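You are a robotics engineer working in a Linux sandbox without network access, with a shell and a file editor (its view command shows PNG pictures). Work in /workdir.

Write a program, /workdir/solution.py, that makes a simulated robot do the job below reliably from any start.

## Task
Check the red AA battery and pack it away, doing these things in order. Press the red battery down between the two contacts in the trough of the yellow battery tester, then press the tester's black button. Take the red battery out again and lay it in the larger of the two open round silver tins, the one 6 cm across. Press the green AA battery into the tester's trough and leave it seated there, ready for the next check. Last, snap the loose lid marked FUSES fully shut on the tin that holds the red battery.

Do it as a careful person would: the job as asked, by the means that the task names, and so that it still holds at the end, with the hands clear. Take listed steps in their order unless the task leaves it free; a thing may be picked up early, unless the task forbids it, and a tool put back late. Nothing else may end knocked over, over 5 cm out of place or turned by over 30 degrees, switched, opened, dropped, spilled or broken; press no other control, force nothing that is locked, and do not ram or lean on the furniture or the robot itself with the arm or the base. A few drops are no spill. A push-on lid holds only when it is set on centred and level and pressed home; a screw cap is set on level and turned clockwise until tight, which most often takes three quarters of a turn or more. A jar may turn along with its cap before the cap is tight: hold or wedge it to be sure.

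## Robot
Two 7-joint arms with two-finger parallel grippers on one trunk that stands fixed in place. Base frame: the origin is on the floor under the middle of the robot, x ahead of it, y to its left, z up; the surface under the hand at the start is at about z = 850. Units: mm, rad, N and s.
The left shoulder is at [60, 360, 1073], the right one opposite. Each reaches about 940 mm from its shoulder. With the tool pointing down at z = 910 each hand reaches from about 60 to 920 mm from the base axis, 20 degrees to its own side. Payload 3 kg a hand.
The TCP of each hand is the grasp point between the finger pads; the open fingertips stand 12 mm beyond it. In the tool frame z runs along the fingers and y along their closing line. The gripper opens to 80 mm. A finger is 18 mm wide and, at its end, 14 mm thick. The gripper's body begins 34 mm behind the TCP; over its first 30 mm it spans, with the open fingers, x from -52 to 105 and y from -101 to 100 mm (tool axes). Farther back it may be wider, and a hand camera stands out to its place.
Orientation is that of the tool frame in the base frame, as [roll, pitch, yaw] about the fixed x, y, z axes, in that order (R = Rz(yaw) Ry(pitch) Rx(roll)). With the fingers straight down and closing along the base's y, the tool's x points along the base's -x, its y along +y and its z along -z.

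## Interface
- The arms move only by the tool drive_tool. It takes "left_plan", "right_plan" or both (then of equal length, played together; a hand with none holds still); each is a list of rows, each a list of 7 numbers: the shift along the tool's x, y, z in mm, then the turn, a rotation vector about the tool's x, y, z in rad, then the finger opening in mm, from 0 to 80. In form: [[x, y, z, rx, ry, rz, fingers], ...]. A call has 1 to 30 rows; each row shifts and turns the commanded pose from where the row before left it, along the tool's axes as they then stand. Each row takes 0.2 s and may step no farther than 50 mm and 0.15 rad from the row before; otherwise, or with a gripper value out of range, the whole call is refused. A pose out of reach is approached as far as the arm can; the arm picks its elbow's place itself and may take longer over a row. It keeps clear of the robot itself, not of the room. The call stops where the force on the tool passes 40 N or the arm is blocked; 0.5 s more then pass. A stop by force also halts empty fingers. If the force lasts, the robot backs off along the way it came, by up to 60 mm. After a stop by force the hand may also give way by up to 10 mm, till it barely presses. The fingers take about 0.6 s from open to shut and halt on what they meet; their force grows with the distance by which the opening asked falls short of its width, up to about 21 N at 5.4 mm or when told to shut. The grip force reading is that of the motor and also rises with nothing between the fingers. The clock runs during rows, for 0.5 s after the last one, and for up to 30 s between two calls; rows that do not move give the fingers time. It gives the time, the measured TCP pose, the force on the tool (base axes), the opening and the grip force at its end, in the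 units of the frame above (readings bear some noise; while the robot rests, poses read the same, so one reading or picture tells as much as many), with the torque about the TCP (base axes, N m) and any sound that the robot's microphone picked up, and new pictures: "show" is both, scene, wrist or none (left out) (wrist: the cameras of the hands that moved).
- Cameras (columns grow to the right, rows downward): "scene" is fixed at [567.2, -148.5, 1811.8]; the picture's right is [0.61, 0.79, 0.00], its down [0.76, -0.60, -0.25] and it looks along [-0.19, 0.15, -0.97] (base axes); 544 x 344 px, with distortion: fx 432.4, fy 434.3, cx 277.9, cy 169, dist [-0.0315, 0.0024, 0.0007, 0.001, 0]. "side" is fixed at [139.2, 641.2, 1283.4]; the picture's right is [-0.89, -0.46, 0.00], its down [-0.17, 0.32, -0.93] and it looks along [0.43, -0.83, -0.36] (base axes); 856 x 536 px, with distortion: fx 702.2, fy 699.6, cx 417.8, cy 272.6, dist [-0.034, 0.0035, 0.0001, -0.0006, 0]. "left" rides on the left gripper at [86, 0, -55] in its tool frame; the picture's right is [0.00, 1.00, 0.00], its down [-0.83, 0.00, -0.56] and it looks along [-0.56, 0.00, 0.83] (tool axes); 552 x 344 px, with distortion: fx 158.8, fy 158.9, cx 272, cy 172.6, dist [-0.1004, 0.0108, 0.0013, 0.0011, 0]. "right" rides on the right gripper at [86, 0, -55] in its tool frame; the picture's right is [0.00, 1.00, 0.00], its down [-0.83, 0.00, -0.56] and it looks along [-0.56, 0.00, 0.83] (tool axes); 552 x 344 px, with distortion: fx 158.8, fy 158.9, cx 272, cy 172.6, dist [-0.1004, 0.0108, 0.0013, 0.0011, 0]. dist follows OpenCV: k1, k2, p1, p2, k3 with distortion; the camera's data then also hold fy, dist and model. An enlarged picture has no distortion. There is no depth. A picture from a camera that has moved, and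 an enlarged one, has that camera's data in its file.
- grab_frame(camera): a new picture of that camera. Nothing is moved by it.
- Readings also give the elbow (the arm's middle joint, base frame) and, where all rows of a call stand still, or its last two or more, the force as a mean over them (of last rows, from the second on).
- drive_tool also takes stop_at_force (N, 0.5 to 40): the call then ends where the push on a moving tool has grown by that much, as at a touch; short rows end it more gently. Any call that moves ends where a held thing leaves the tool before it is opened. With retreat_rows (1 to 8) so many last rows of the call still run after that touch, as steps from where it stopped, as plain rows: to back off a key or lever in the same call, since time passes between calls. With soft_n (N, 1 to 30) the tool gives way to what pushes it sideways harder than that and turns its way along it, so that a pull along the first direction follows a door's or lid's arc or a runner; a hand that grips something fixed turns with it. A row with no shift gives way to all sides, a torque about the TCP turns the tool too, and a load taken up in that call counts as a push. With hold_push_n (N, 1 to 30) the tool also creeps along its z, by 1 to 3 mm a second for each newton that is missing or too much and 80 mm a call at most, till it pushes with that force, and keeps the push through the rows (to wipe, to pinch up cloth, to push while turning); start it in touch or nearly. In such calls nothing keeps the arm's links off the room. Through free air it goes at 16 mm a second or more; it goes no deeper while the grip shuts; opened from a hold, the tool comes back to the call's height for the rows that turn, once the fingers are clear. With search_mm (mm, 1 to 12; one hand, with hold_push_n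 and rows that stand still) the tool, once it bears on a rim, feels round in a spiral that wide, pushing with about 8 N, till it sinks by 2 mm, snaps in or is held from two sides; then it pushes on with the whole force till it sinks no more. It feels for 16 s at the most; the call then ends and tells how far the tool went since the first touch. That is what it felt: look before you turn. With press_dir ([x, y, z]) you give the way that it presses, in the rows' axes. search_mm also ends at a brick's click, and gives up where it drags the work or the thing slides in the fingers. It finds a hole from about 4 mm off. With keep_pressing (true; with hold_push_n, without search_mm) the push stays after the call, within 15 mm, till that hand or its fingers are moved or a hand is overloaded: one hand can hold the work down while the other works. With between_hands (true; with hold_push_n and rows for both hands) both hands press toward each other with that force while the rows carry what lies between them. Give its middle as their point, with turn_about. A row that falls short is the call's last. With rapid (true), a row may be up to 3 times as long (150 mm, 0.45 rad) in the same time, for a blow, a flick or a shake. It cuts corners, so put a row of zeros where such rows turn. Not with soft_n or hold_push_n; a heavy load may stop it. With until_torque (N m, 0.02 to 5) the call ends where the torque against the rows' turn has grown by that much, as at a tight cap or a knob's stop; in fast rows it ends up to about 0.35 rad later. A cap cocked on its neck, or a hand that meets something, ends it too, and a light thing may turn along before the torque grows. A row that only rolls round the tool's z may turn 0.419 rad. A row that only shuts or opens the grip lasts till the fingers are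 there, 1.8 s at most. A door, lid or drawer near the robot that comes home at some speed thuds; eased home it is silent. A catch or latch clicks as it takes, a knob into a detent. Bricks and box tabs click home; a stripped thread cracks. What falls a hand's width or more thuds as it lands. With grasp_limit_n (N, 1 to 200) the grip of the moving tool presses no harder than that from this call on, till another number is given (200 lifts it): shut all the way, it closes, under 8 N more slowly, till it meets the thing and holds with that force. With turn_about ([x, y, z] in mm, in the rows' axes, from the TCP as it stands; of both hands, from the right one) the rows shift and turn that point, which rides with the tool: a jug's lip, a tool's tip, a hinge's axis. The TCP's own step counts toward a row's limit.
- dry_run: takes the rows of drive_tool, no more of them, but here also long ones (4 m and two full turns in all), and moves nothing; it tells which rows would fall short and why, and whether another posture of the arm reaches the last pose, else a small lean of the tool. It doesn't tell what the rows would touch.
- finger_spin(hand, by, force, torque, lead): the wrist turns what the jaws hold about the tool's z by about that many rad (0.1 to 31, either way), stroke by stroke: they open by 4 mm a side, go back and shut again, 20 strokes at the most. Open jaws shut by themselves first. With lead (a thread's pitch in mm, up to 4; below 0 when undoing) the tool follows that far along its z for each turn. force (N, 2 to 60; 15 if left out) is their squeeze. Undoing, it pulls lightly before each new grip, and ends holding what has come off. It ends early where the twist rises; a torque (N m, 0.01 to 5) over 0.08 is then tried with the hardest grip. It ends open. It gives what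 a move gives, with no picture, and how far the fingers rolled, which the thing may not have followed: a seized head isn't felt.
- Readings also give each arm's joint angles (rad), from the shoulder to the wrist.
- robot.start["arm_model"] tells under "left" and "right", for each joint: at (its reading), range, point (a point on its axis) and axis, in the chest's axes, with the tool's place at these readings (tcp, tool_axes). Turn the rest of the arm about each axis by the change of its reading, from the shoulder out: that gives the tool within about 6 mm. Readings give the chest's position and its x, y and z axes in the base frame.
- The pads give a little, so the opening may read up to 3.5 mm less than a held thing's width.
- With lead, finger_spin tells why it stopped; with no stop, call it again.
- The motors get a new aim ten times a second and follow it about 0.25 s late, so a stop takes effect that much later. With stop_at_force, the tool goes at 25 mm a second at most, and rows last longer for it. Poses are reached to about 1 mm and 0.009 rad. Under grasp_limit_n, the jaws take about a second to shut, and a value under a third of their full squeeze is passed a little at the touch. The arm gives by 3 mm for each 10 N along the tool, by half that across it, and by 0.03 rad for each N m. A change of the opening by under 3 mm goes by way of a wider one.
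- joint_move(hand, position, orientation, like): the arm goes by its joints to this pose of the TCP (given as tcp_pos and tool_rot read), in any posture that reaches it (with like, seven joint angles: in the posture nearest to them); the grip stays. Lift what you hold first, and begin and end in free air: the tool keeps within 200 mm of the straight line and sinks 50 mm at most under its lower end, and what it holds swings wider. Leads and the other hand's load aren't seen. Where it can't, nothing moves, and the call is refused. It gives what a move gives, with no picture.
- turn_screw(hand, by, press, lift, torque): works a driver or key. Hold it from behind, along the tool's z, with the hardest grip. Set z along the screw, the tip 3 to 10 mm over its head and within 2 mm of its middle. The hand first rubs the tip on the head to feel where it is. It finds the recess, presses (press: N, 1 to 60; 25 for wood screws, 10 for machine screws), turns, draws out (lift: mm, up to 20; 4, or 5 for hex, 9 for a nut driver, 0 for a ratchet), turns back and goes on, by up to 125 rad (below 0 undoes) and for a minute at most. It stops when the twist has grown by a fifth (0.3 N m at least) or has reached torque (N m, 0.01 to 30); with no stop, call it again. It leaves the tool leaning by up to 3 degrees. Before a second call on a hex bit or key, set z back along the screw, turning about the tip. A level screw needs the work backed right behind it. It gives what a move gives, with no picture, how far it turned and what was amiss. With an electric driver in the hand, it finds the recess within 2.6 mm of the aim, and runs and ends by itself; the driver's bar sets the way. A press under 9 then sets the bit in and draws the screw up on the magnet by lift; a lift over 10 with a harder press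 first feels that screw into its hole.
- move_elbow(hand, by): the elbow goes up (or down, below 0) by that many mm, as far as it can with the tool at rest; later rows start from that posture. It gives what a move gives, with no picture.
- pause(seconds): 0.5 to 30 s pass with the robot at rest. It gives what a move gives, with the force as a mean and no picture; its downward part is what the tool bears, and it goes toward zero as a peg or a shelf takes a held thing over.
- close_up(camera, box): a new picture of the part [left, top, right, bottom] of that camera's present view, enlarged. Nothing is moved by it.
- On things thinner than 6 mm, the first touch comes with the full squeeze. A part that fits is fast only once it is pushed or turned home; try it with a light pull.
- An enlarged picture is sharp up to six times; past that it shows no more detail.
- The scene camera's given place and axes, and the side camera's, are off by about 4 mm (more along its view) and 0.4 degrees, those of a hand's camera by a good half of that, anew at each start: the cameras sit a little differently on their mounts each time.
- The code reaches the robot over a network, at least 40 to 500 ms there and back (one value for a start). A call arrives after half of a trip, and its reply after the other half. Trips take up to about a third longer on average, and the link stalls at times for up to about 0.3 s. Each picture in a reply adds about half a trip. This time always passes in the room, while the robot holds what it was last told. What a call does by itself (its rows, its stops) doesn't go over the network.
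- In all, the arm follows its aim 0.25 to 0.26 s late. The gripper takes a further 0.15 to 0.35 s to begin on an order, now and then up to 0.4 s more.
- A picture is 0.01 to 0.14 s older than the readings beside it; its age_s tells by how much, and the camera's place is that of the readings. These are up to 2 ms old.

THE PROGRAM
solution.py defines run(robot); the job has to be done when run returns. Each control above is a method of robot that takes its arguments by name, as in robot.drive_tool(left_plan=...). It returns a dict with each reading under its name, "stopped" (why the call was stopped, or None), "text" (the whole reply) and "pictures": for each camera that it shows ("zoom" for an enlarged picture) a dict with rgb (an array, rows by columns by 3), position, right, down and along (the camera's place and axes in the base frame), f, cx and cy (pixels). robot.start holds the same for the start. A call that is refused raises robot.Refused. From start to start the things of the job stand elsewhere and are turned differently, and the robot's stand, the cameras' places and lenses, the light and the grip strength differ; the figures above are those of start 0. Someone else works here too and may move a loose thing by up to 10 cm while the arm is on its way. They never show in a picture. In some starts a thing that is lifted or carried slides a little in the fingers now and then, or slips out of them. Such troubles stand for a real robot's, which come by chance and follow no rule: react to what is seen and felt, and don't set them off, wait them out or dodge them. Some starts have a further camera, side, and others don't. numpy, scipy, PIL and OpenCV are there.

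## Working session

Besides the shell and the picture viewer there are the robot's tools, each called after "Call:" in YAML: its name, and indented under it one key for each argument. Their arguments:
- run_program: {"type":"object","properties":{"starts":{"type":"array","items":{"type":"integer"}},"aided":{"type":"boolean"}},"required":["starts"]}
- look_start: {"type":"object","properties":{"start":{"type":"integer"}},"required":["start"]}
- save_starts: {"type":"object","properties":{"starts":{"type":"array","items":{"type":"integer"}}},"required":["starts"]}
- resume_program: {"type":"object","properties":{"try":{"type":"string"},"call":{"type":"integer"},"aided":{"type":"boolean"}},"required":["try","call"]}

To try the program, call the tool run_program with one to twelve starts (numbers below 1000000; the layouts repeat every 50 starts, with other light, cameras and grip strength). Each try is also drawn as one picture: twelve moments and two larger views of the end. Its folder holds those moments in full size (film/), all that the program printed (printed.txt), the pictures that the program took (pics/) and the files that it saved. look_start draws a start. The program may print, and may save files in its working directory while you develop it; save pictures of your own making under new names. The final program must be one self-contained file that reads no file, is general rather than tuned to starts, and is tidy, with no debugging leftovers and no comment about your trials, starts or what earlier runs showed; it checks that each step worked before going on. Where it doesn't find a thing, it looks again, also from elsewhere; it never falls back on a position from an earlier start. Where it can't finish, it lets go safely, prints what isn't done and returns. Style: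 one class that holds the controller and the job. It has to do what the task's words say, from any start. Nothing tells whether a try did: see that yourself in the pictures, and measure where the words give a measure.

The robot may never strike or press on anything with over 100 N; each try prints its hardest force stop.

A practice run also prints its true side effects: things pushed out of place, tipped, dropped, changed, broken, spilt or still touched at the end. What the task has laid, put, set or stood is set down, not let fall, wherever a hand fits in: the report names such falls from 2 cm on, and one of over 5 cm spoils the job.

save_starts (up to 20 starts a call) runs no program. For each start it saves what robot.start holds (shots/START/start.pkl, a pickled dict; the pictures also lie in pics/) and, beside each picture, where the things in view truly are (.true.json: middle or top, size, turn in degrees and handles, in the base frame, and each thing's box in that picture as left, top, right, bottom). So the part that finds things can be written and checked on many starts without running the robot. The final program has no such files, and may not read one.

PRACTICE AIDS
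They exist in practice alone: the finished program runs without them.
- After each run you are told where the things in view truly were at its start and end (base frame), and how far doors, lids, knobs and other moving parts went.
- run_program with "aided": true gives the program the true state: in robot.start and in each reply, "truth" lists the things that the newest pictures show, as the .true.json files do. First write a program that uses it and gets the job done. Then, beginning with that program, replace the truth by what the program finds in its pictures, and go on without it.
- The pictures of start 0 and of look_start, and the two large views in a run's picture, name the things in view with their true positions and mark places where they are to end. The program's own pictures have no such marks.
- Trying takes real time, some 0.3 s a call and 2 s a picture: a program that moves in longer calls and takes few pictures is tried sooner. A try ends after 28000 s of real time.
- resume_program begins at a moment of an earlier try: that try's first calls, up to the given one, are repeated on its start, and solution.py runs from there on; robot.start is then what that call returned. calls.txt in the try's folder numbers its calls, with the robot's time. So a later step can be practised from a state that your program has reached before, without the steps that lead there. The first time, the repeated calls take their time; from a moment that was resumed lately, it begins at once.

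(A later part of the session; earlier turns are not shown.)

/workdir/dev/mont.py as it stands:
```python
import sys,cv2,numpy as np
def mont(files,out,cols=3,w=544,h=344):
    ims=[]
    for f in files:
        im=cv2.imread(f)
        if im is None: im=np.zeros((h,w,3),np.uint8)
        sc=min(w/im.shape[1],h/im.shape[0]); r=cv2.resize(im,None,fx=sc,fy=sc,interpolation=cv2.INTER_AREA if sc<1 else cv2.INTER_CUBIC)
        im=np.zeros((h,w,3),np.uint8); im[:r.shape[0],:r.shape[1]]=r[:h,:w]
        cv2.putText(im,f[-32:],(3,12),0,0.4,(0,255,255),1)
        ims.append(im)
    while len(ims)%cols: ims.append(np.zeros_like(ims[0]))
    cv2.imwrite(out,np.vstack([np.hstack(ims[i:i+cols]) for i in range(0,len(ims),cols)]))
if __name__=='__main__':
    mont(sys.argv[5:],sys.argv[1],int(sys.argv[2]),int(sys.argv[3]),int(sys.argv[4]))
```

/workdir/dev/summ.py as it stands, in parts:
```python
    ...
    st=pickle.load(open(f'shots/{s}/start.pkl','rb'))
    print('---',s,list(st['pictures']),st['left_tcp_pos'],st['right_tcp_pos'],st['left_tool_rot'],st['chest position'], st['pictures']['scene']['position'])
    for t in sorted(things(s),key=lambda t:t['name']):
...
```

View /workdir/dev/m1.png

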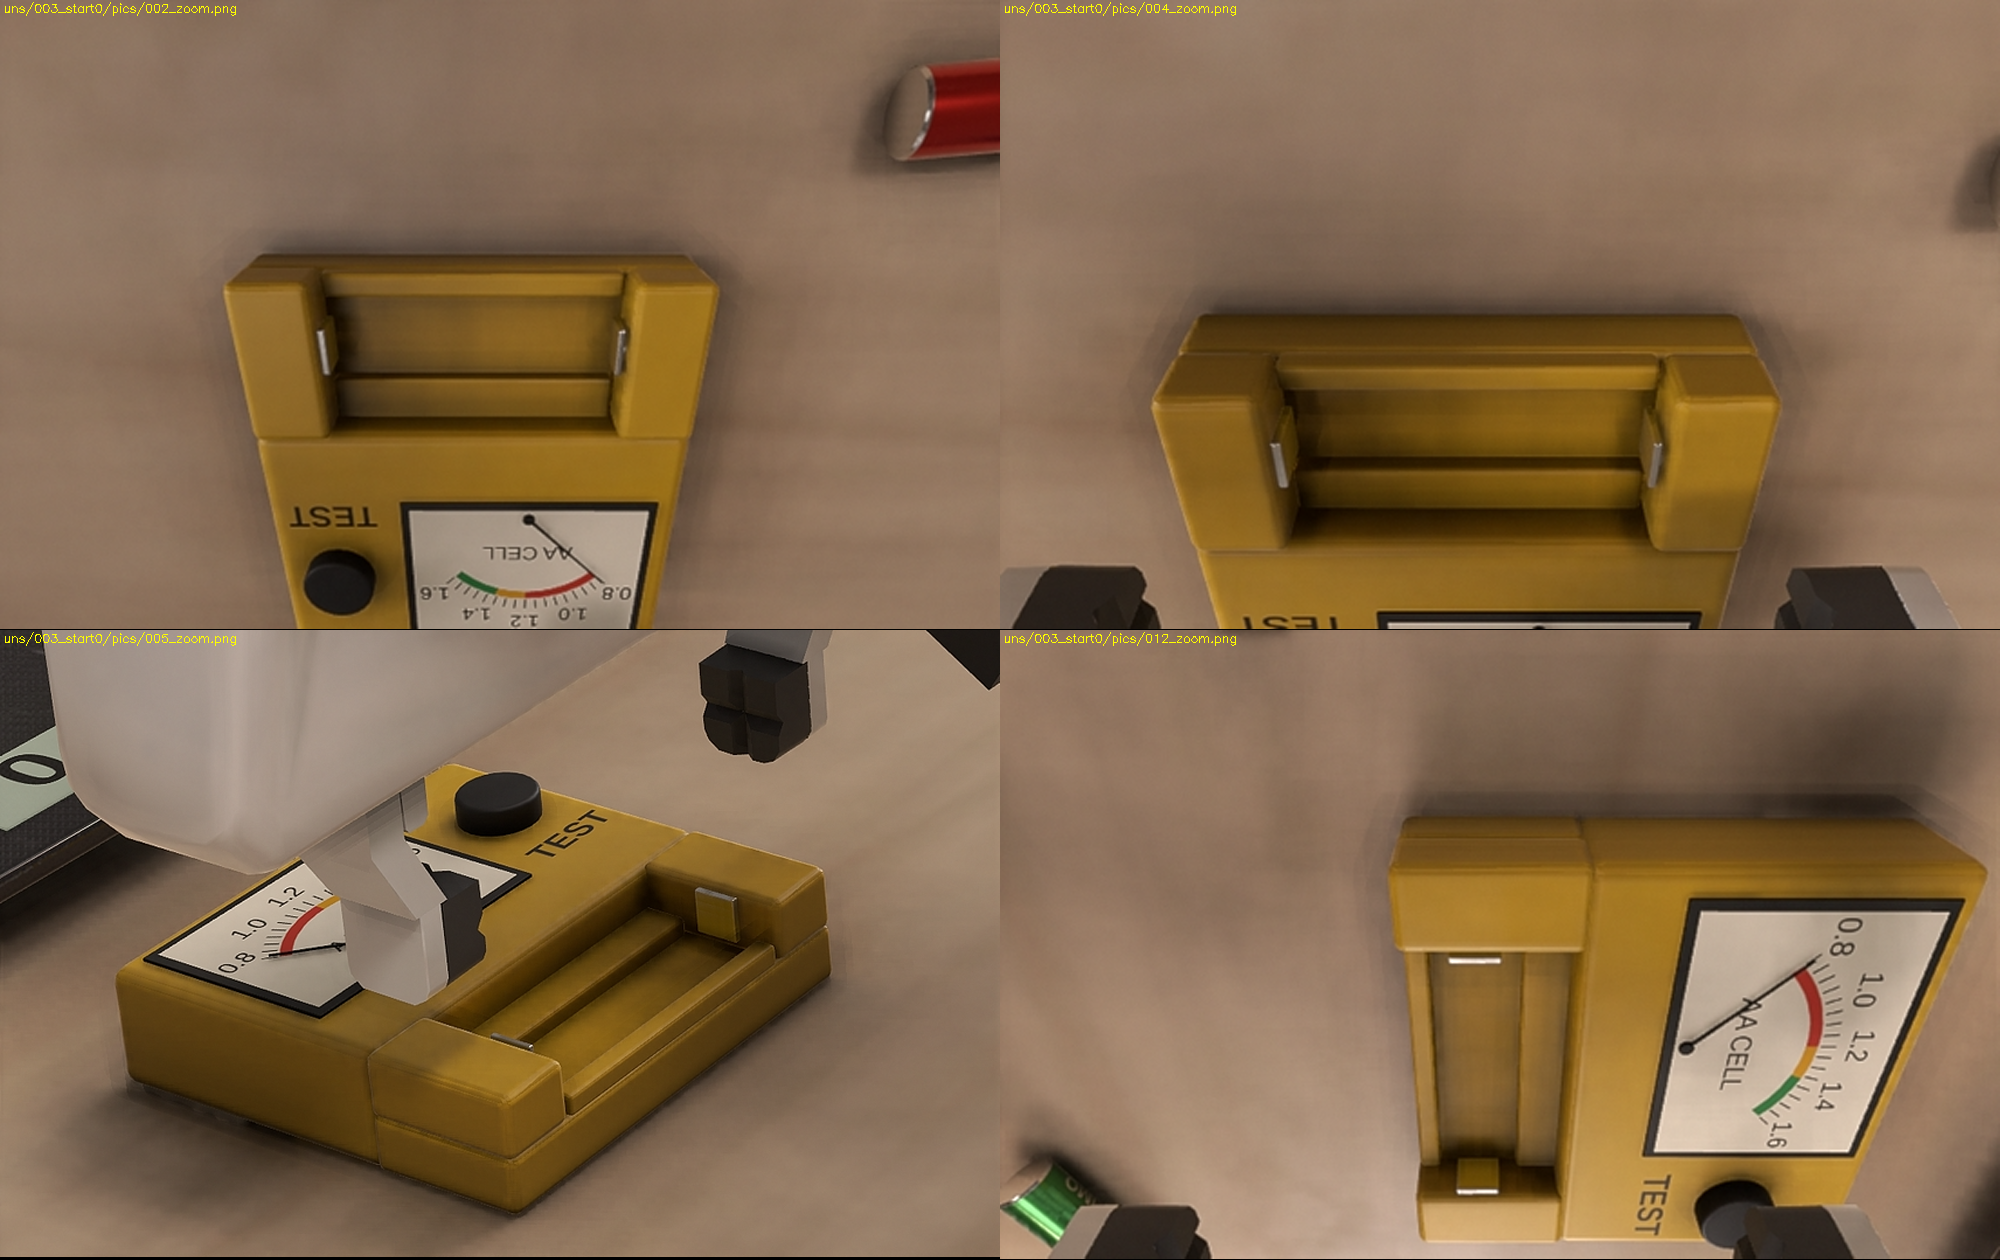

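```bash
cd /workdir; cat > dev/cam.py <<'E'
import json,cv2,numpy as np
def load(f):
    d=json.load(open(f.replace('.png','.json')))
    d={k:(np.array(v,float) if isinstance(v,list) else v) for k,v in d.items()}
    d['rgb']=cv2.imread(f)[:,:,::-1].copy()
    return d
def project(c,P):
    P=np.asarray(P,float)-c['position']
    z=P@c['along']; x=P@c['right']/z; y=P@c['down']/z
    if 'dist' in c:
        k1,k2,p1,p2,k3=c['dist']; r2=x*x+y*y; s=1+k1*r2+k2*r2**2+k3*r2**3
        x,y=x*s+2*p1*x*y+p2*(r2+2*x*x), y*s+p1*(r2+2*y*y)+2*p2*x*y
    return np.stack([c['cx']+c['f']*x,c['cy']+c.get('fy',c['f'])*y],-1)
def ortho(c,cen,z,half,res):
    n=int(2*half/res); a=(np.arange(n)-(n-1)/2)*res
    X,Y=np.meshgrid(cen[0]+a,cen[1]+a,indexing='ij')
    uv=project(c,np.stack([X,Y,np.full_like(X,z)],-1)).astype(np.float32)
    return cv2.remap(c['rgb'],uv[...,0],uv[...,1],cv2.INTER_CUBIC)
def grid(im,half,res,step=10):
    im=im.copy(); n=im.shape[0]
    for k in np.arange(-half//step*step,half+1,step):
        i=int(round((n-1)/2+k/res))
        if 0<=i<n:
            im[i,::4]=(0,255,255); im[::4,i]=(0,255,255)
            cv2.putText(im,str(int(k)),(2,i-2),0,0.4,(255,255,255),1); cv2.putText(im,str(int(k)),(i+2,12),0,0.4,(255,255,255),1)
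    return im
E
python3 - <<'E'
import sys; sys.path.insert(0,'dev')
from cam import *
ims=[]
for z in (874,866):
  row=[]
  for n in ('002','012','005'):
    c=load(f'runs/003_start0/pics/{n}_zoom.png')
    row.append(grid(ortho(c,[631,120],z,60,0.18),60,0.18))
  ims.append(np.hstack(row))
cv2.imwrite('dev/m1.png',np.vstack(ims)[:,:,::-1])
E
```

```text
(no output)
```

View /workdir/dev/m1.png

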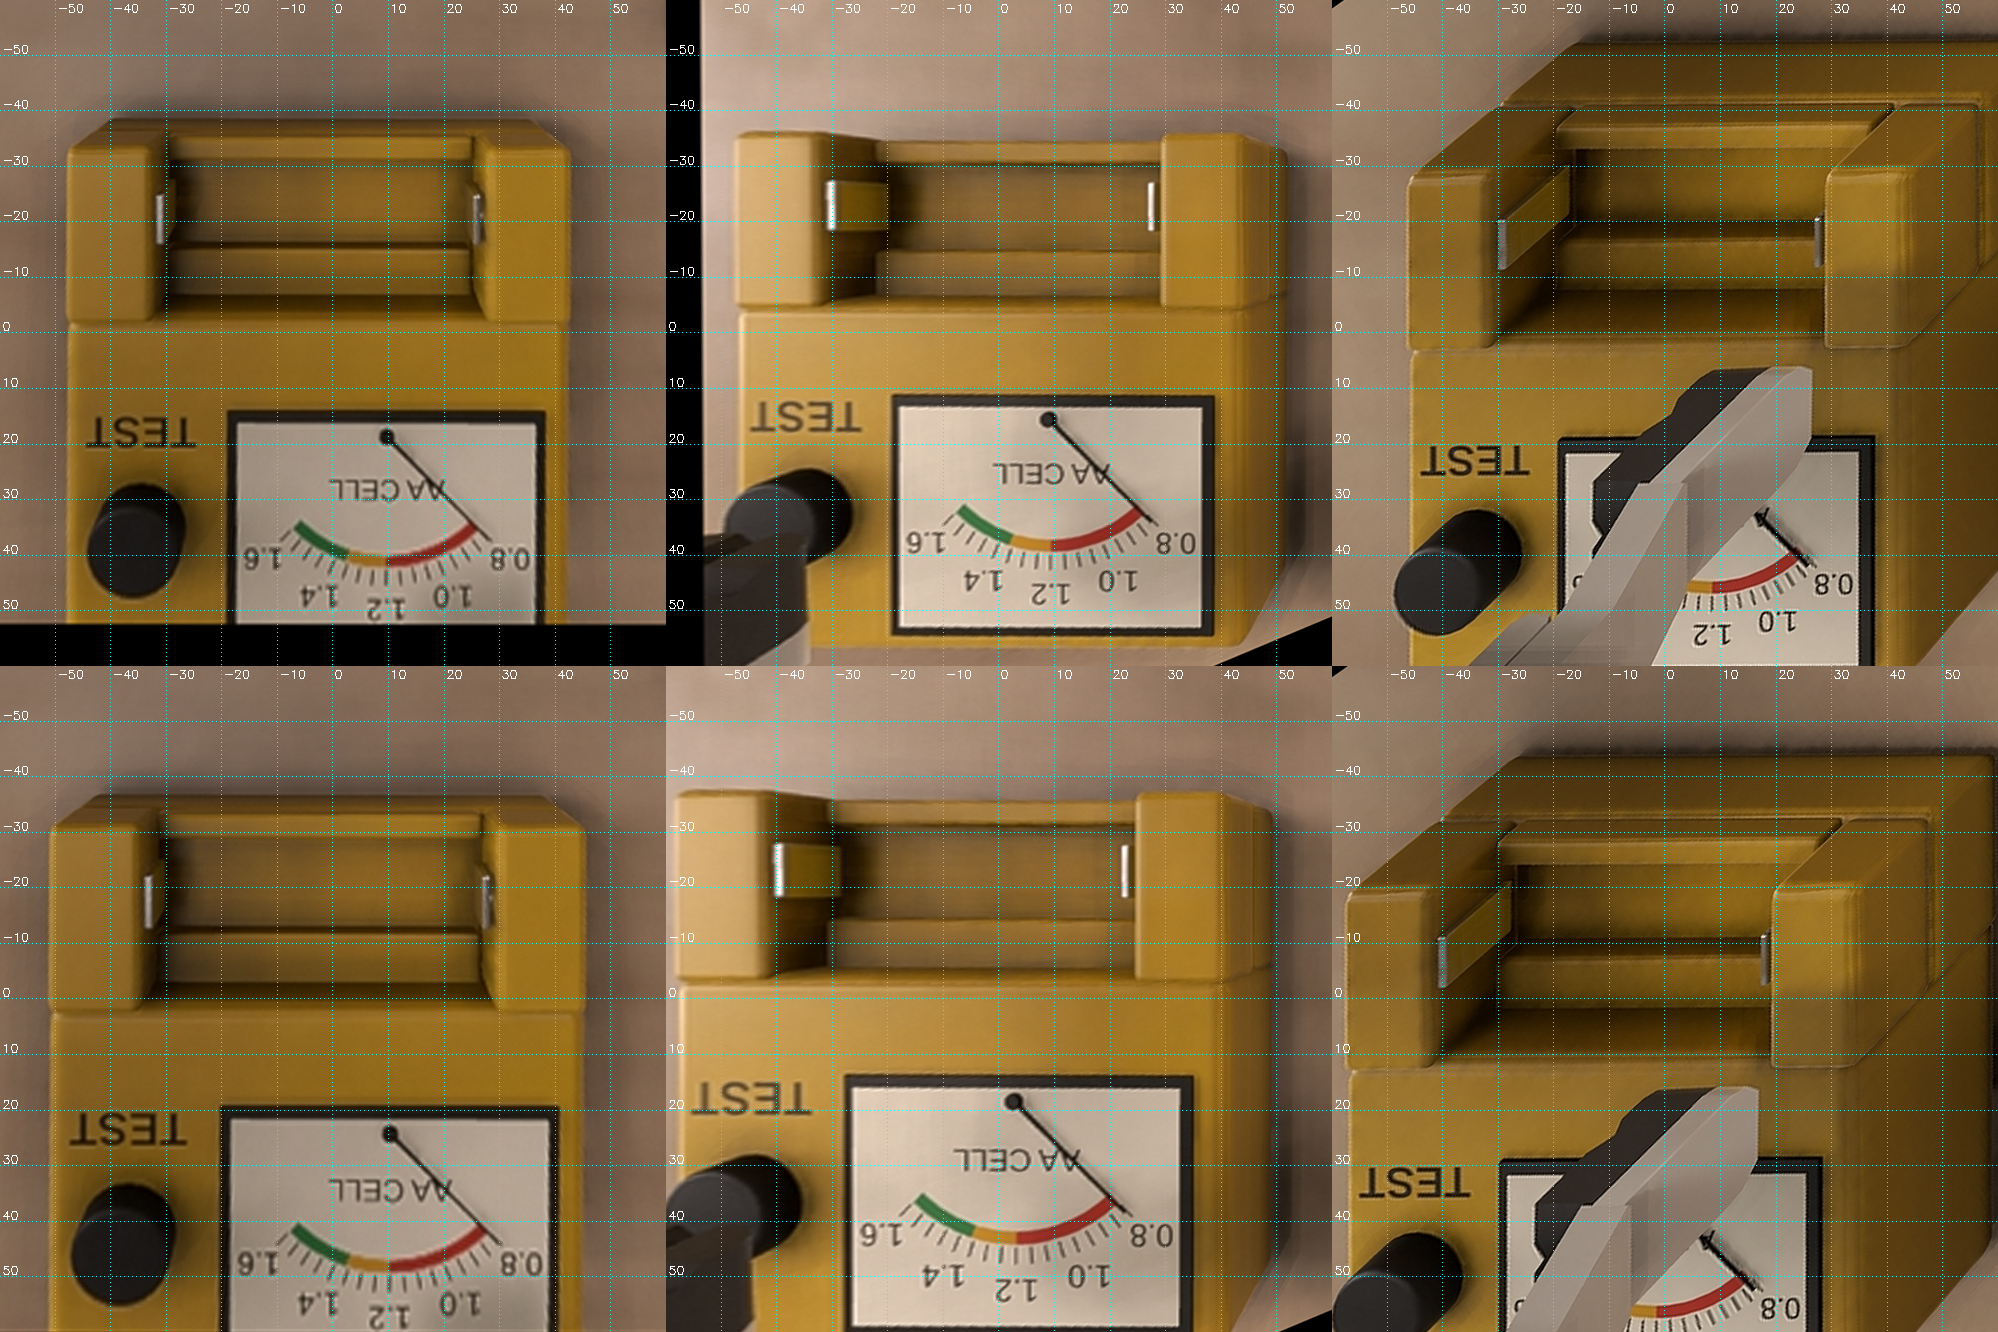

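```bash
cd /workdir; cat > dev/base.py <<'E'
import numpy as np, cv2, pickle
from scipy.spatial.transform import Rotation as Rot
np.set_printoptions(precision=2,suppress=True,linewidth=200)
def down(yaw,tilt=0): return Rot.from_euler('xyz',[np.pi,0,np.pi+yaw])*Rot.from_rotvec([tilt,0,0])
class B:
    def __init__(s,robot):
        s.robot=robot; s.r=robot.start; s.w={'left':80,'right':80}; s.truth=robot.start.get('truth')
    def pose(s,h): return np.array(s.r[h+'_tcp_pos'],float), Rot.from_euler('xyz',s.r[h+'_tool_rot'])
    def drive(s,h,rows,**k):
        s.r=s.robot.drive_tool(**{h+'_plan':rows},**k); s.w[h]=rows[-1][6]
        if s.r.get('truth'): s.truth=s.r['truth']
        return s.r
    def go(s,h,p,R=None,w=None,step=40,hold=0,**k):
        p0,R0=s.pose(h); p=np.array(p,float)
        if R is None: R=R0
        if w is None: w=s.w[h]
        rv=(R0.inv()*R).as_rotvec()
        n=int(max(1,np.ceil(np.linalg.norm(p-p0)/step),np.ceil(np.linalg.norm(rv)/0.14)))
        rows=[];Rc=R0
        for i in range(n):
            rows.append(list(map(float,Rc.inv().apply((p-p0)/n)))+list(map(float,rv/n))+[w]); Rc=Rc*Rot.from_rotvec(rv/n)
        rows+=[[0]*6+[w]]*hold
        return s.drive(h,rows,**k)
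    def exact(s,h,p,R,w=None):
        s.go(h,p,R,w,hold=2); s.go(h,p,R,w,hold=2)
    def grip(s,h,w,**k): return s.drive(h,[[0]*6+[w]],**k)
    def pause(s,t=0.5): s.r=s.robot.pause(seconds=t)
    def log(s,h,tag=''):
        r=s.r; p,R=s.pose(h)
        extra=[l for l in r['text'].split('\n') if not l.startswith(('left','right','chest','time'))]
        print(tag,'t',r['time'],p,'z',R.apply([0,0,1])*1000,'rot',r[h+'_tool_rot'],'F',r[h+'_force'],'T',r[h+'_torque'],'w',r[h+'_width'],r[h+'_grasp_force'],r['stopped'],extra)
    def find(s,n): return [t for t in s.truth if t['name']==n]
    def zoom(s,cam,P,half):
        c=s.robot.start['pictures'][cam]
        d=np.array(P)-c['position']; z=d@c['along']; u=c['cx']+c['f']*(d@c['right'])/z; v=c['cy']+c['f']*(d@c['down'])/z
        k=c['f']*half/z
        return s.robot.close_up(camera=cam,box=[int(u-k),int(v-k*.63),int(u+k),int(v+k*.63)])
E
cat dev/base.py > solution.py; cat >> solution.py <<'E'
def run(robot):
    b=B(robot); h='left'
    tr=np.array(b.find('cell tester trough')[0]['top'])
    R=down(-np.pi/2)
    b.go(h,tr+[-50,0,60],R,0); b.log(h,'arrive')
    b.pause(); b.log(h,'pause'); b.pause(1); b.log(h,'pause')
    b.drive(h,[[0]*6+[0]]); b.log(h,'zero')
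    b.go(h,tr+[-50,0,60],R,0); b.log(h,'corr'); b.pause(); b.log(h,'pause')
    b.go(h,tr+[-50,0,60],R,0); b.log(h,'corr'); b.pause(); b.log(h,'pause')
    b.drive(h,[[0,0,30,0,0,0,0]]); b.log(h,'30'); b.pause(); b.log(h,'pause')
    b.drive(h,[[0,0,0.3,0,0,0,0]]); b.log(h,'.3'); b.pause(); b.log(h,'pause')
    b.drive(h,[[0.5,0,0,0,0,0,0]]); b.log(h,'.5x'); b.pause(); b.log(h,'pause')
    b.drive(h,[[0,1,0,0,0,0,0]]); b.log(h,'1y'); b.pause(); b.log(h,'pause')
    b.exact(h,tr+[-50,0,8],R,0); b.log(h,'ex')
    b.zoom('side',tr+[-50,0,15],50)
    b.go(h,tr+[-50,0,-8],R,0,step=1,stop_at_force=3); b.log(h,'table'); b.pause(); b.log(h,'pause')
    b.drive(h,[[0,0,-10,0,0,0,0]]); b.log(h,'up10'); b.pause(); b.log(h,'pause')
    b.go(h,tr+[-50,0,40],R,16)
    for dx in (2,0,-1,-2,-3,-4,-5,-7):
        b.exact(h,tr+[dx,0,27],R,16); b.log(h,'ex %s'%dx)
        b.go(h,tr+[dx,0,10],R,16,step=1,stop_at_force=3); b.log(h,'  touch'); b.pause(); b.log(h,'  pause')
        if dx in(0,-4): b.zoom('side',tr+[0,0,15],50); robot.close_up(camera='left',box=[230,195,320,255])
        b.go(h,tr+[dx,0,30],R,16)
    b.go(h,tr+[0,0,100],R,16)
E
```

```text
(no output)
```

Call:
run_program:
  starts: [0]
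  aided: true

```text
start 0: the program ran to its end; ended at 92 s after 69 calls; force stops 0; side effects: none; picture: runs/004_start0/film.png
truly, at the start (base frame, mm): aa battery middle [571.0, 222.0, 857.0], turned -86.0 degrees; cell tester trough top [611.0, 120.0, 862.0], turned -90.0 degrees; cell tester test button middle [665.0, 89.0, 876.0], slid to -0.0 (shut 0.0, open 5.0); fuse tin middle [524.0, -252.0, 862.0], turned 6.0 degrees; aa battery middle [511.0, 54.0, 857.0], turned 115.0 degrees; cell tester spring contact middle [611.0, 150.0, 869.0], slid to -0.0 (shut 0.0, open 1.0); cell tester middle [644.0, 120.0, 862.0], turned -90.0 degrees; cell tester plunger contact middle [611.0, 88.0, 869.0], slid to 0.0 (shut 0.0, open 7.0); fuse tin lid middle [590.0, -160.0, 856.0], turned -90.0 degrees; kitchen scale tare button middle [764.0, 45.0, 869.0], slid to -0.0 (shut 0.0, open 2.0); pick-up magnet middle [740.0, -30.0, 872.0], turned -90.0 degrees; kitchen scale middle [850.0, 100.0, 859.0], turned -90.0 degrees; aa battery middle [737.0, 400.0, 857.0], turned -82.0 degrees; silver disc tin middle [837.0, -378.0, 871.0], turned -90.0 degrees; steel parts dish middle [925.0, 285.0, 871.0], turned -90.0 degrees; glass bowl middle [799.0, -584.0, 890.0], turned -90.0 degrees
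truly, at the end (base frame, mm): aa battery middle [571.0, 222.0, 857.0], turned -86.0 degrees; cell tester trough top [612.0, 121.0, 862.0], turned -90.0 degrees; cell tester test button middle [665.0, 90.0, 876.0], slid to -0.0 (shut 0.0, open 5.0); fuse tin middle [524.0, -252.0, 862.0], turned 6.0 degrees; aa battery middle [511.0, 54.0, 857.0], turned 115.0 degrees; cell tester plunger contact middle [611.0, 89.0, 869.0], slid to 0.0 (shut 0.0, open 7.0); cell tester middle [644.0, 121.0, 862.0], turned -90.0 degrees; kitchen scale tare button middle [764.0, 45.0, 869.0], slid to -0.0 (shut 0.0, open 2.0); pick-up magnet middle [740.0, -30.0, 872.0], turned -90.0 degrees; kitchen scale middle [850.0, 100.0, 859.0], turned -90.0 degrees; fuse tin lid middle [590.0, -160.0, 856.0], turned -90.0 degrees; aa battery middle [737.0, 400.0, 857.0], turned -82.0 degrees; silver disc tin middle [837.0, -378.0, 871.0], turned -90.0 degrees; steel parts dish middle [925.0, 285.0, 871.0], turned -90.0 degrees; eraser middle [985.0, 45.0, 856.0], turned -82.0 degrees; glass bowl middle [799.0, -584.0, 890.0], turned -90.0 degrees
truly, parts that move: cell tester test button slides from 0 (shut) to 5 (open) mm: -0 at the start, -0 to -0 on the way, -0 at the end; cell tester spring contact slides from 0 (shut) to 1 (open) mm: -0 at the start, -0 to -0 on the way, -0 at the end; cell tester plunger contact slides from 0 (shut) to 7 (open) mm: 0 at the start, 0 to 0 on the way, 0 at the end; kitchen scale tare button slides from 0 (shut) to 2 (open) mm: -0 at the start, -0 to -0 on the way, -0 at the end
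 row's line, as far along as the tool got"]
  pause t 67.0 [608.2 120.1 886.2] z [   3.58    5.01 -999.98] rot [3.138, -0.005, 1.574] F [-1.0, 0.2, 0.1] T [0.02, 0.0, 0.01] w 16.0 0.1 None []
ex -4 t 70.7 [607.5 120.4 888.9] z [   -1.59    -1.01 -1000.  ] rot [-3.14, 0.001, 1.574] F [-0.1, 0.4, -0.2] T [0.01, 0.02, -0.01] w 16.0 0.0 None []
  touch t 72.5 [607.2 120.4 886.2] z [   -1.59    -1.01 -1000.  ] rot [-3.14, 0.001, 1.574] F [-0.2, 0.2, 0.4] T [0.01, -0.02, -0.01] w 16.0 0.0 stopped in row 5 (left hand): the force on the tool changed by as much as was asked; the commanded pose now lies on the row's line, as far along as the tool got ["stopped in row 5 (left hand): the force on the tool changed by as much as was asked; the commanded pose now lies on the row's line, as far along as the tool got"]
  pause t 73.8 [607.3 120.4 886.3] z [   -1.59    -1.01 -1000.  ] rot [-3.14, 0.001, 1.574] F [-0.3, 0.3, 0.6] T [-0.01, -0.01, 0.01] w 16.0 0.0 None []
ex -5 t 78.4 [606.1 120.2 889. ] z [  -1.59    4.   -999.99] rot [-3.14, -0.004, 1.569] F [0.3, -0.2, 0.2] T [-0.02, 0.01, -0.01] w 16.0 0.0 None []
  touch t 80.5 [606.2 120.  886.1] z [  -1.59    4.   -999.99] rot [-3.14, -0.004, 1.569] F [0.5, -0.3, 0.1] T [-0.02, 0.02, -0.03] w 16.0 0.0 stopped in row 6 (left hand): the force on the tool changed by as much as was asked; the commanded pose now lies on the row's line, as far along as the tool got ["stopped in row 6 (left hand): the force on the tool changed by as much as was asked; the commanded pose now lies on the row's line, as far along as the tool got"]
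  pause t 81.7 [606.2 120.  886.1] z [  -1.59    4.   -999.99] rot [-3.14, -0.004, 1.569] F [-0.9, 0.2, 0.4] T [-0.04, -0.01, -0.03] w 16.0 0.0 None []
ex -7 t 85.5 [604.3 119.7 889.2] z [   6.59    0.01 -999.98] rot [3.135, 0.0, 1.573] F [1.0, 0.3, -0.1] T [-0.02, -0.03, -0.03] w 16.0 0.1 None []
  touch t 88.9 [604.4 119.6 877.6] z [   6.59    0.01 -999.98] rot [3.135, 0.0, 1.573] F [-0.9, 0.4, -0.2] T [0.0, -0.05, -0.01] w 16.0 0.1 stopped in row 13 (left hand): the force on the tool changed by as much as was asked; the commanded pose now lies on the row's line, as far along as the tool got ["stopped in row 13 (left hand): the force on the tool changed by as much as was asked; the commanded pose now lies on the row's line, as far along as the tool got"]
  pause t 90.2 [604.5 119.6 877.6] z [   6.59    0.01 -999.98] rot [3.135, 0.0, 1.573] F [0.4, -0.3, -0.1] T [-0.03, -0.02, 0.0] w 16.0 0.1 None []
```

```bash
cd /workdir; cut -c1-190 runs/004_start0/printed.txt; python3 dev/mont.py dev/m1.png 2 850 536 $(ls runs/004_start0/pics/*zoom.png)
```

```text
arrive t 3.1 [559.9 119.6 921.8] z [  -3.6    -1.99 -999.99] rot [-3.138, 0.002, 1.567] F [0.5, -0.1, 1.1] T [0.02, 0.01, 0.0] w 0.0 15.6 None []
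pause t 4.4 [560.2 119.8 922. ] z [  -3.59   -2.01 -999.99] rot [-3.138, 0.002, 1.573] F [-0.2, -0.6, 0.7] T [-0.01, -0.01, -0.01] w 0.0 16.4 None []
pause t 6.2 [560.2 119.8 922. ] z [  -3.59   -2.01 -999.99] rot [-3.138, 0.002, 1.573] F [1.0, 0.7, 0.2] T [0.02, 0.0, 0.02] w 0.0 16.4 None []
zero t 7.1 [560.2 119.8 922. ] z [  -3.59   -2.01 -999.99] rot [-3.138, 0.002, 1.573] F [-0.3, -0.4, -0.3] T [0.01, 0.01, -0.03] w 0.0 15.9 None []
corr t 8.1 [561.6 119.8 922.3] z [   1.59    5.   -999.99] rot [3.14, -0.005, 1.572] F [0.5, -0.5, 0.3] T [0.03, -0.01, 0.02] w 0.0 16.5 None []
pause t 9.4 [561.5 119.8 922.2] z [   1.59    5.   -999.99] rot [3.14, -0.005, 1.572] F [-0.3, -0.2, 0.1] T [0.01, 0.01, 0.0] w 0.0 15.9 None []
corr t 10.4 [561.  120.8 921.2] z [   3.54   -7.02 -999.97] rot [3.138, 0.007, 1.564] F [-1.4, -0.2, -0.1] T [-0.01, 0.01, 0.05] w 0.0 15.8 None []
pause t 11.7 [561.3 120.7 921.4] z [   3.57   -4.02 -999.99] rot [3.138, 0.004, 1.566] F [-0.9, 0.0, 0.5] T [0.04, -0.03, -0.01] w 0.0 16.0 None []
30 t 12.8 [561.3 120.  891.1] z [   1.57   -4.01 -999.99] rot [3.14, 0.004, 1.566] F [0.3, 0.1, 0.8] T [-0.05, 0.01, -0.02] w 0.0 16.0 None []
pause t 14.1 [561.1 120.1 891.3] z [   3.57   -4.02 -999.99] rot [3.138, 0.004, 1.564] F [0.2, 0.7, 0.3] T [-0.01, -0.04, 0.0] w 0.0 15.7 None []
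.3 t 15.0 [561.1 120.1 891.3] z [   1.57   -4.01 -999.99] rot [3.14, 0.004, 1.564] F [0.0, 0.6, 0.1] T [0.02, -0.02, -0.01] w 0.0 16.0 None []
pause t 16.3 [561.1 120.1 891.3] z [   1.57   -4.01 -999.99] rot [3.14, 0.004, 1.564] F [0.6, -0.2, -0.2] T [-0.01, 0.01, -0.03] w 0.0 16.4 None []
.5x t 17.3 [561.  121.4 891.5] z [   1.57   -4.01 -999.99] rot [3.14, 0.004, 1.565] F [-1.1, -0.2, 0.5] T [-0.03, 0.01, -0.01] w 0.0 16.5 None []
pause t 18.6 [561.  121.4 891.6] z [   1.57   -4.01 -999.99] rot [3.14, 0.004, 1.565] F [-0.5, -1.2, -0.6] T [0.02, -0.01, -0.03] w 0.0 16.0 None []
1y t 19.6 [562.  120.7 891.5] z [   1.57   -4.01 -999.99] rot [3.14, 0.004, 1.565] F [0.1, 0.2, -1.0] T [0.0, 0.01, 0.01] w 0.0 16.6 None []
pause t 20.8 [562.  120.7 891.5] z [   3.57   -4.02 -999.99] rot [3.138, 0.004, 1.565] F [0.9, -0.9, -0.4] T [0.01, -0.02, -0.01] w 0.0 16.7 None []
ex t 23.6 [561.6 119.6 869.7] z [  -3.6     0.99 -999.99] rot [-3.138, -0.001, 1.574] F [0.5, 0.4, 0.2] T [0.01, 0.02, 0.01] w 0.0 15.3 None []
table t 26.7 [562.  119.6 862.4] z [   3.6    -3.99 -999.99] rot [3.138, 0.004, 1.573] F [0.6, -0.4, 0.6] T [-0.03, -0.02, 0.0] w 0.0 16.4 stopped in row 9 (left hand): the force on the tool
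pause t 28.0 [562.  119.7 862.4] z [   3.6    -3.99 -999.99] rot [3.138, 0.004, 1.573] F [-0.2, 0.4, -0.1] T [-0.01, -0.01, 0.03] w 0.0 15.7 None []
up10 t 29.0 [562.  119.9 872.5] z [   3.6    -3.99 -999.99] rot [3.138, 0.004, 1.573] F [0.1, -0.1, -0.2] T [0.01, 0.0, 0.07] w 0.0 16.3 None []
pause t 30.3 [562.1 119.7 872.3] z [   3.6    -3.99 -999.99] rot [3.138, 0.004, 1.573] F [0.2, 0.2, -0.6] T [-0.03, -0.01, 0.0] w 0.0 16.1 None []
ex 2 t 34.7 [613.2 119.5 888.6] z [   1.62    4.99 -999.99] rot [3.14, -0.005, 1.566] F [-0.1, 0.3, 0.4] T [0.02, 0.02, 0.02] w 16.0 0.1 None []
  touch t 36.7 [613.4 119.5 886.2] z [   3.62    4.98 -999.98] rot [3.138, -0.005, 1.566] F [-0.6, -0.1, -0.3] T [-0.01, -0.01, 0.02] w 16.0 0.0 stopped in row 6 (left hand): the force on th
  pause t 38.0 [613.4 119.4 886.2] z [   3.62    4.98 -999.98] rot [3.138, -0.005, 1.566] F [0.1, 0.2, -0.3] T [0.04, 0.03, -0.01] w 16.0 0.0 None []
ex 0 t 41.9 [611.2 119.7 889. ] z [   3.62    4.98 -999.98] rot [3.138, -0.005, 1.566] F [0.1, 0.1, -0.1] T [-0.01, 0.0, -0.02] w 16.0 0.1 None []
  touch t 44.0 [611.  119.2 886.1] z [   3.62    4.98 -999.98] rot [3.138, -0.005, 1.566] F [-0.4, -0.2, 0.3] T [-0.01, 0.02, 0.01] w 16.0 0.0 stopped in row 7 (left hand): the force on the 
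  pause t 45.2 [611.  119.2 886.1] z [   3.62    4.98 -999.98] rot [3.138, -0.005, 1.566] F [0.3, 0.2, 0.2] T [0.05, 0.0, -0.01] w 16.0 0.1 None []
ex -1 t 49.9 [610.  119.9 889.6] z [   -1.6     -1.99 -1000.  ] rot [-3.14, 0.002, 1.565] F [0.5, -0.1, 0.6] T [0.01, 0.0, 0.03] w 16.0 0.1 None []
  touch t 51.8 [610.5 120.  886.3] z [   -1.6     -1.99 -1000.  ] rot [-3.14, 0.002, 1.565] F [0.1, -0.1, 1.0] T [-0.03, -0.04, 0.02] w 16.0 0.1 stopped in row 6 (left hand): the force on th
  pause t 53.1 [610.5 120.  886.3] z [   -1.6     -1.99 -1000.  ] rot [-3.14, 0.002, 1.565] F [0.1, 1.1, 0.1] T [0.01, 0.0, 0.02] w 16.0 0.1 None []
ex -2 t 56.9 [608.9 119.9 889. ] z [   -1.59    -2.01 -1000.  ] rot [-3.14, 0.002, 1.574] F [0.2, 0.1, 1.5] T [0.01, 0.0, -0.02] w 16.0 0.0 None []
  touch t 58.8 [609.1 120.  886.4] z [   -1.59    -2.01 -1000.  ] rot [-3.14, 0.002, 1.574] F [-1.4, 0.5, -0.1] T [0.04, -0.01, -0.01] w 16.0 0.0 stopped in row 6 (left hand): the force on t
  pause t 60.1 [609.2 120.1 886.4] z [   -1.59    -2.01 -1000.  ] rot [-3.14, 0.002, 1.574] F [0.0, -0.4, 0.8] T [0.0, 0.02, -0.03] w 16.0 0.1 None []
ex -3 t 63.8 [608.3 120.1 889.2] z [   -1.6     -1.99 -1000.  ] rot [-3.14, 0.002, 1.565] F [-1.2, -1.2, -0.7] T [0.0, -0.06, 0.03] w 16.0 0.1 None []
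  touch t 65.7 [608.2 120.1 886.2] z [   3.58    5.01 -999.98] rot [3.138, -0.005, 1.574] F [-0.3, 0.2, 1.0] T [0.0, -0.03, 0.0] w 16.0 0.1 stopped in row 6 (left hand): the force on the too
  pause t 67.0 [608.2 120.1 886.2] z [   3.58    5.01 -999.98] rot [3.138, -0.005, 1.574] F [-1.0, 0.2, 0.1] T [0.02, 0.0, 0.01] w 16.0 0.1 None []
ex -4 t 70.7 [607.5 120.4 888.9] z [   -1.59    -1.01 -1000.  ] rot [-3.14, 0.001, 1.574] F [-0.1, 0.4, -0.2] T [0.01, 0.02, -0.01] w 16.0 0.0 None []
  touch t 72.5 [607.2 120.4 886.2] z [   -1.59    -1.01 -1000.  ] rot [-3.14, 0.001, 1.574] F [-0.2, 0.2, 0.4] T [0.01, -0.02, -0.01] w 16.0 0.0 stopped in row 5 (left hand): the force on th
  pause t 73.8 [607.3 120.4 886.3] z [   -1.59    -1.01 -1000.  ] rot [-3.14, 0.001, 1.574] F [-0.3, 0.3, 0.6] T [-0.01, -0.01, 0.01] w 16.0 0.0 None []
ex -5 t 78.4 [606.1 120.2 889. ] z [  -1.59    4.   -999.99] rot [-3.14, -0.004, 1.569] F [0.3, -0.2, 0.2] T [-0.02, 0.01, -0.01] w 16.0 0.0 None []
  touch t 80.5 [606.2 120.  886.1] z [  -1.59    4.   -999.99] rot [-3.14, -0.004, 1.569] F [0.5, -0.3, 0.1] T [-0.02, 0.02, -0.03] w 16.0 0.0 stopped in row 6 (left hand): the force on the 
  pause t 81.7 [606.2 120.  886.1] z [  -1.59    4.   -999.99] rot [-3.14, -0.004, 1.569] F [-0.9, 0.2, 0.4] T [-0.04, -0.01, -0.03] w 16.0 0.0 None []
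ex -7 t 85.5 [604.3 119.7 889.2] z [   6.59    0.01 -999.98] rot [3.135, 0.0, 1.573] F [1.0, 0.3, -0.1] T [-0.02, -0.03, -0.03] w 16.0 0.1 None []
  touch t 88.9 [604.4 119.6 877.6] z [   6.59    0.01 -999.98] rot [3.135, 0.0, 1.573] F [-0.9, 0.4, -0.2] T [0.0, -0.05, -0.01] w 16.0 0.1 stopped in row 13 (left hand): the force on the to
  pause t 90.2 [604.5 119.6 877.6] z [   6.59    0.01 -999.98] rot [3.135, 0.0, 1.573] F [0.4, -0.3, -0.1] T [-0.03, -0.02, 0.0] w 16.0 0.1 None []
```

View /workdir/dev/m1.png

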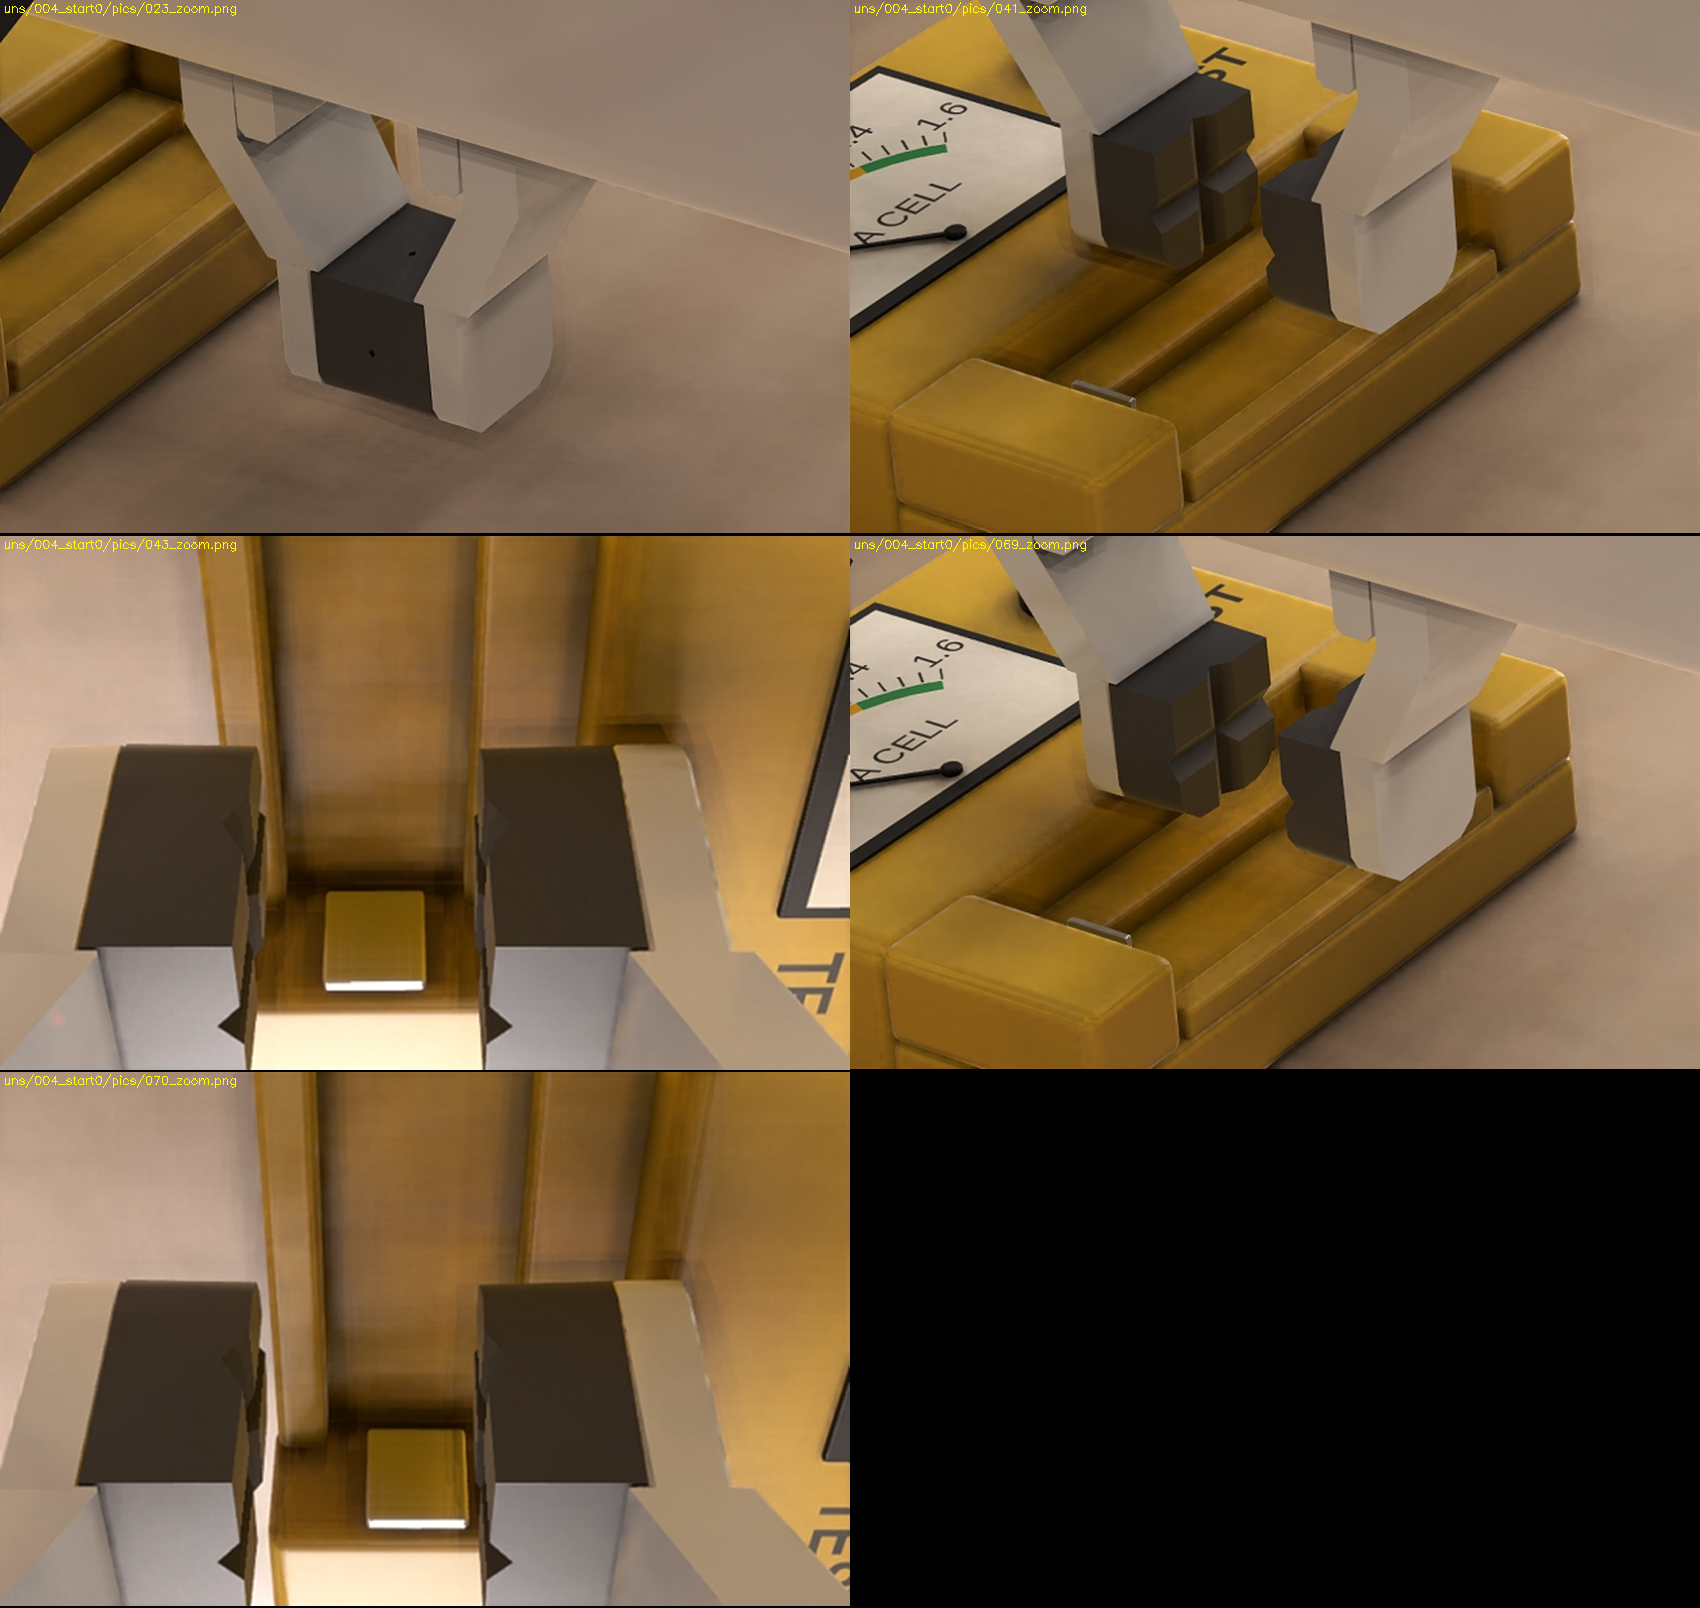

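```bash
cd /workdir; cat dev/base.py > solution.py; cat >> solution.py <<'E'
def lean(R,th): return Rot.from_rotvec([0,-th,0])*R
def bats(b): return [(t['centre'],t['yaw'],t['tilt']) for t in b.find('aa battery')][:2], b.find('cell tester trough')[:1] and b.find('cell tester trough')[0]['top'], [(t['name'][12:],t['now']) for t in b.truth if 'now' in t and 'tester' in t['name']]
def run(robot):
    b=B(robot); h='left'
    tr=np.array(b.find('cell tester trough')[0]['top'])
    bt=b.find('aa battery')[0]; c=np.array(bt['centre'])
    R=down(np.radians(bt['yaw']))
    b.go(h,c+[0,0,50],R,40,show='wrist'); bt=b.find('aa battery')[0]; print(bats(b))
    b.exact(h,c+[0,0,25],R,30)
    b.go(h,[c[0],c[1],857.25+12.2-3],R,30); b.log(h,'down')
    b.grip(h,0); b.log(h,'grip')
    robot.close_up(camera='left',box=[220,170,330,250])
    b.go(h,c+[0,0,50],R,0,show='wrist'); b.log(h,'up'); print(bats(b))
    robot.close_up(camera='left',box=[220,170,330,250])
    th=np.radians(16.4)
    R=lean(down(-np.pi/2),th); z=R.apply([0,0,1])
    C=tr+[-0.5,0,7.25]
    b.exact(h,C-z*9.2+[0,0,25],R); b.log(h,'over')
    b.exact(h,C-z*9.2+[0,0,12],R); b.log(h,'over')
    b.go(h,C-z*9.2+[0,0,-2],R,step=1,stop_at_force=3,show='wrist'); b.log(h,'touch'); print(bats(b))
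    print('tipdepth',(b.pose(h)[0]+z*12.2-C)@z)
    b.zoom('side',tr+[0,0,15],50); robot.close_up(camera='left',box=[220,170,330,250])
    b.grip(h,21,show='wrist'); b.log(h,'open'); print(bats(b))
    b.go(h,b.pose(h)[0]-z*30,R,show='wrist'); print(bats(b))
    b.zoom('side',tr+[0,0,15],50)
    R0=down(-np.pi/2)
    b.go(h,C+[0,0,30],R0,0)
    b.go(h,C+[0,0,10],R0,0,step=1,stop_at_force=6,show='wrist'); b.log(h,'press'); print(bats(b))
    b.go(h,C+[0,0,40],R0,0)
    bu=np.array(b.find('cell tester test button')[0]['handles'][0])
    b.exact(h,bu+[0,0,18],R0,0)
    b.go(h,bu+[0,0,11],R0,0,step=1,stop_at_force=10,show='wrist'); b.log(h,'button'); print(bats(b))
    for i in range(7):
        b.drive(h,[[0,0,1,0,0,0,0],[0]*7,[0]*7],show='wrist' if i%2 else 'none'); b.log(h,'button'); print(bats(b))
    b.zoom('side',tr+[20,0,15],70); robot.close_up(camera='left',box=[170,100,330,250])
    b.go(h,bu+[0,0,30],R0,0,show='wrist'); b.log(h,'off'); print(bats(b))
    b.zoom('side',tr+[20,0,15],70)
    tr=np.array(b.find('cell tester trough')[0]['top']); C=tr+[-0.5,0,7.25]
    b.go(h,C-z*40,R,22)
    b.exact(h,C-z*22,R,22)
    b.go(h,C-z*8,R,step=1,stop_at_force=2,show='wrist'); b.log(h,'touch'); print(bats(b))
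    print('tipdepth',(b.pose(h)[0]+z*12.2-C)@z)
    b.grip(h,0,grasp_limit_n=8,show='wrist'); b.log(h,'grip'); print(bats(b))
    b.zoom('side',tr+[0,0,15],50); robot.close_up(camera='left',box=[220,170,330,250])
    b.go(h,b.pose(h)[0]+[0,0,20],R,step=5,show='wrist'); b.log(h,'lift'); print(bats(b))
    b.zoom('side',tr+[0,0,25],50); robot.close_up(camera='left',box=[220,170,330,250])
    for i in range(3):
        b.pause(5); b.log(h,'wait')
    robot.close_up(camera='left',box=[220,170,330,250])
E
```

```text
(no output)
```

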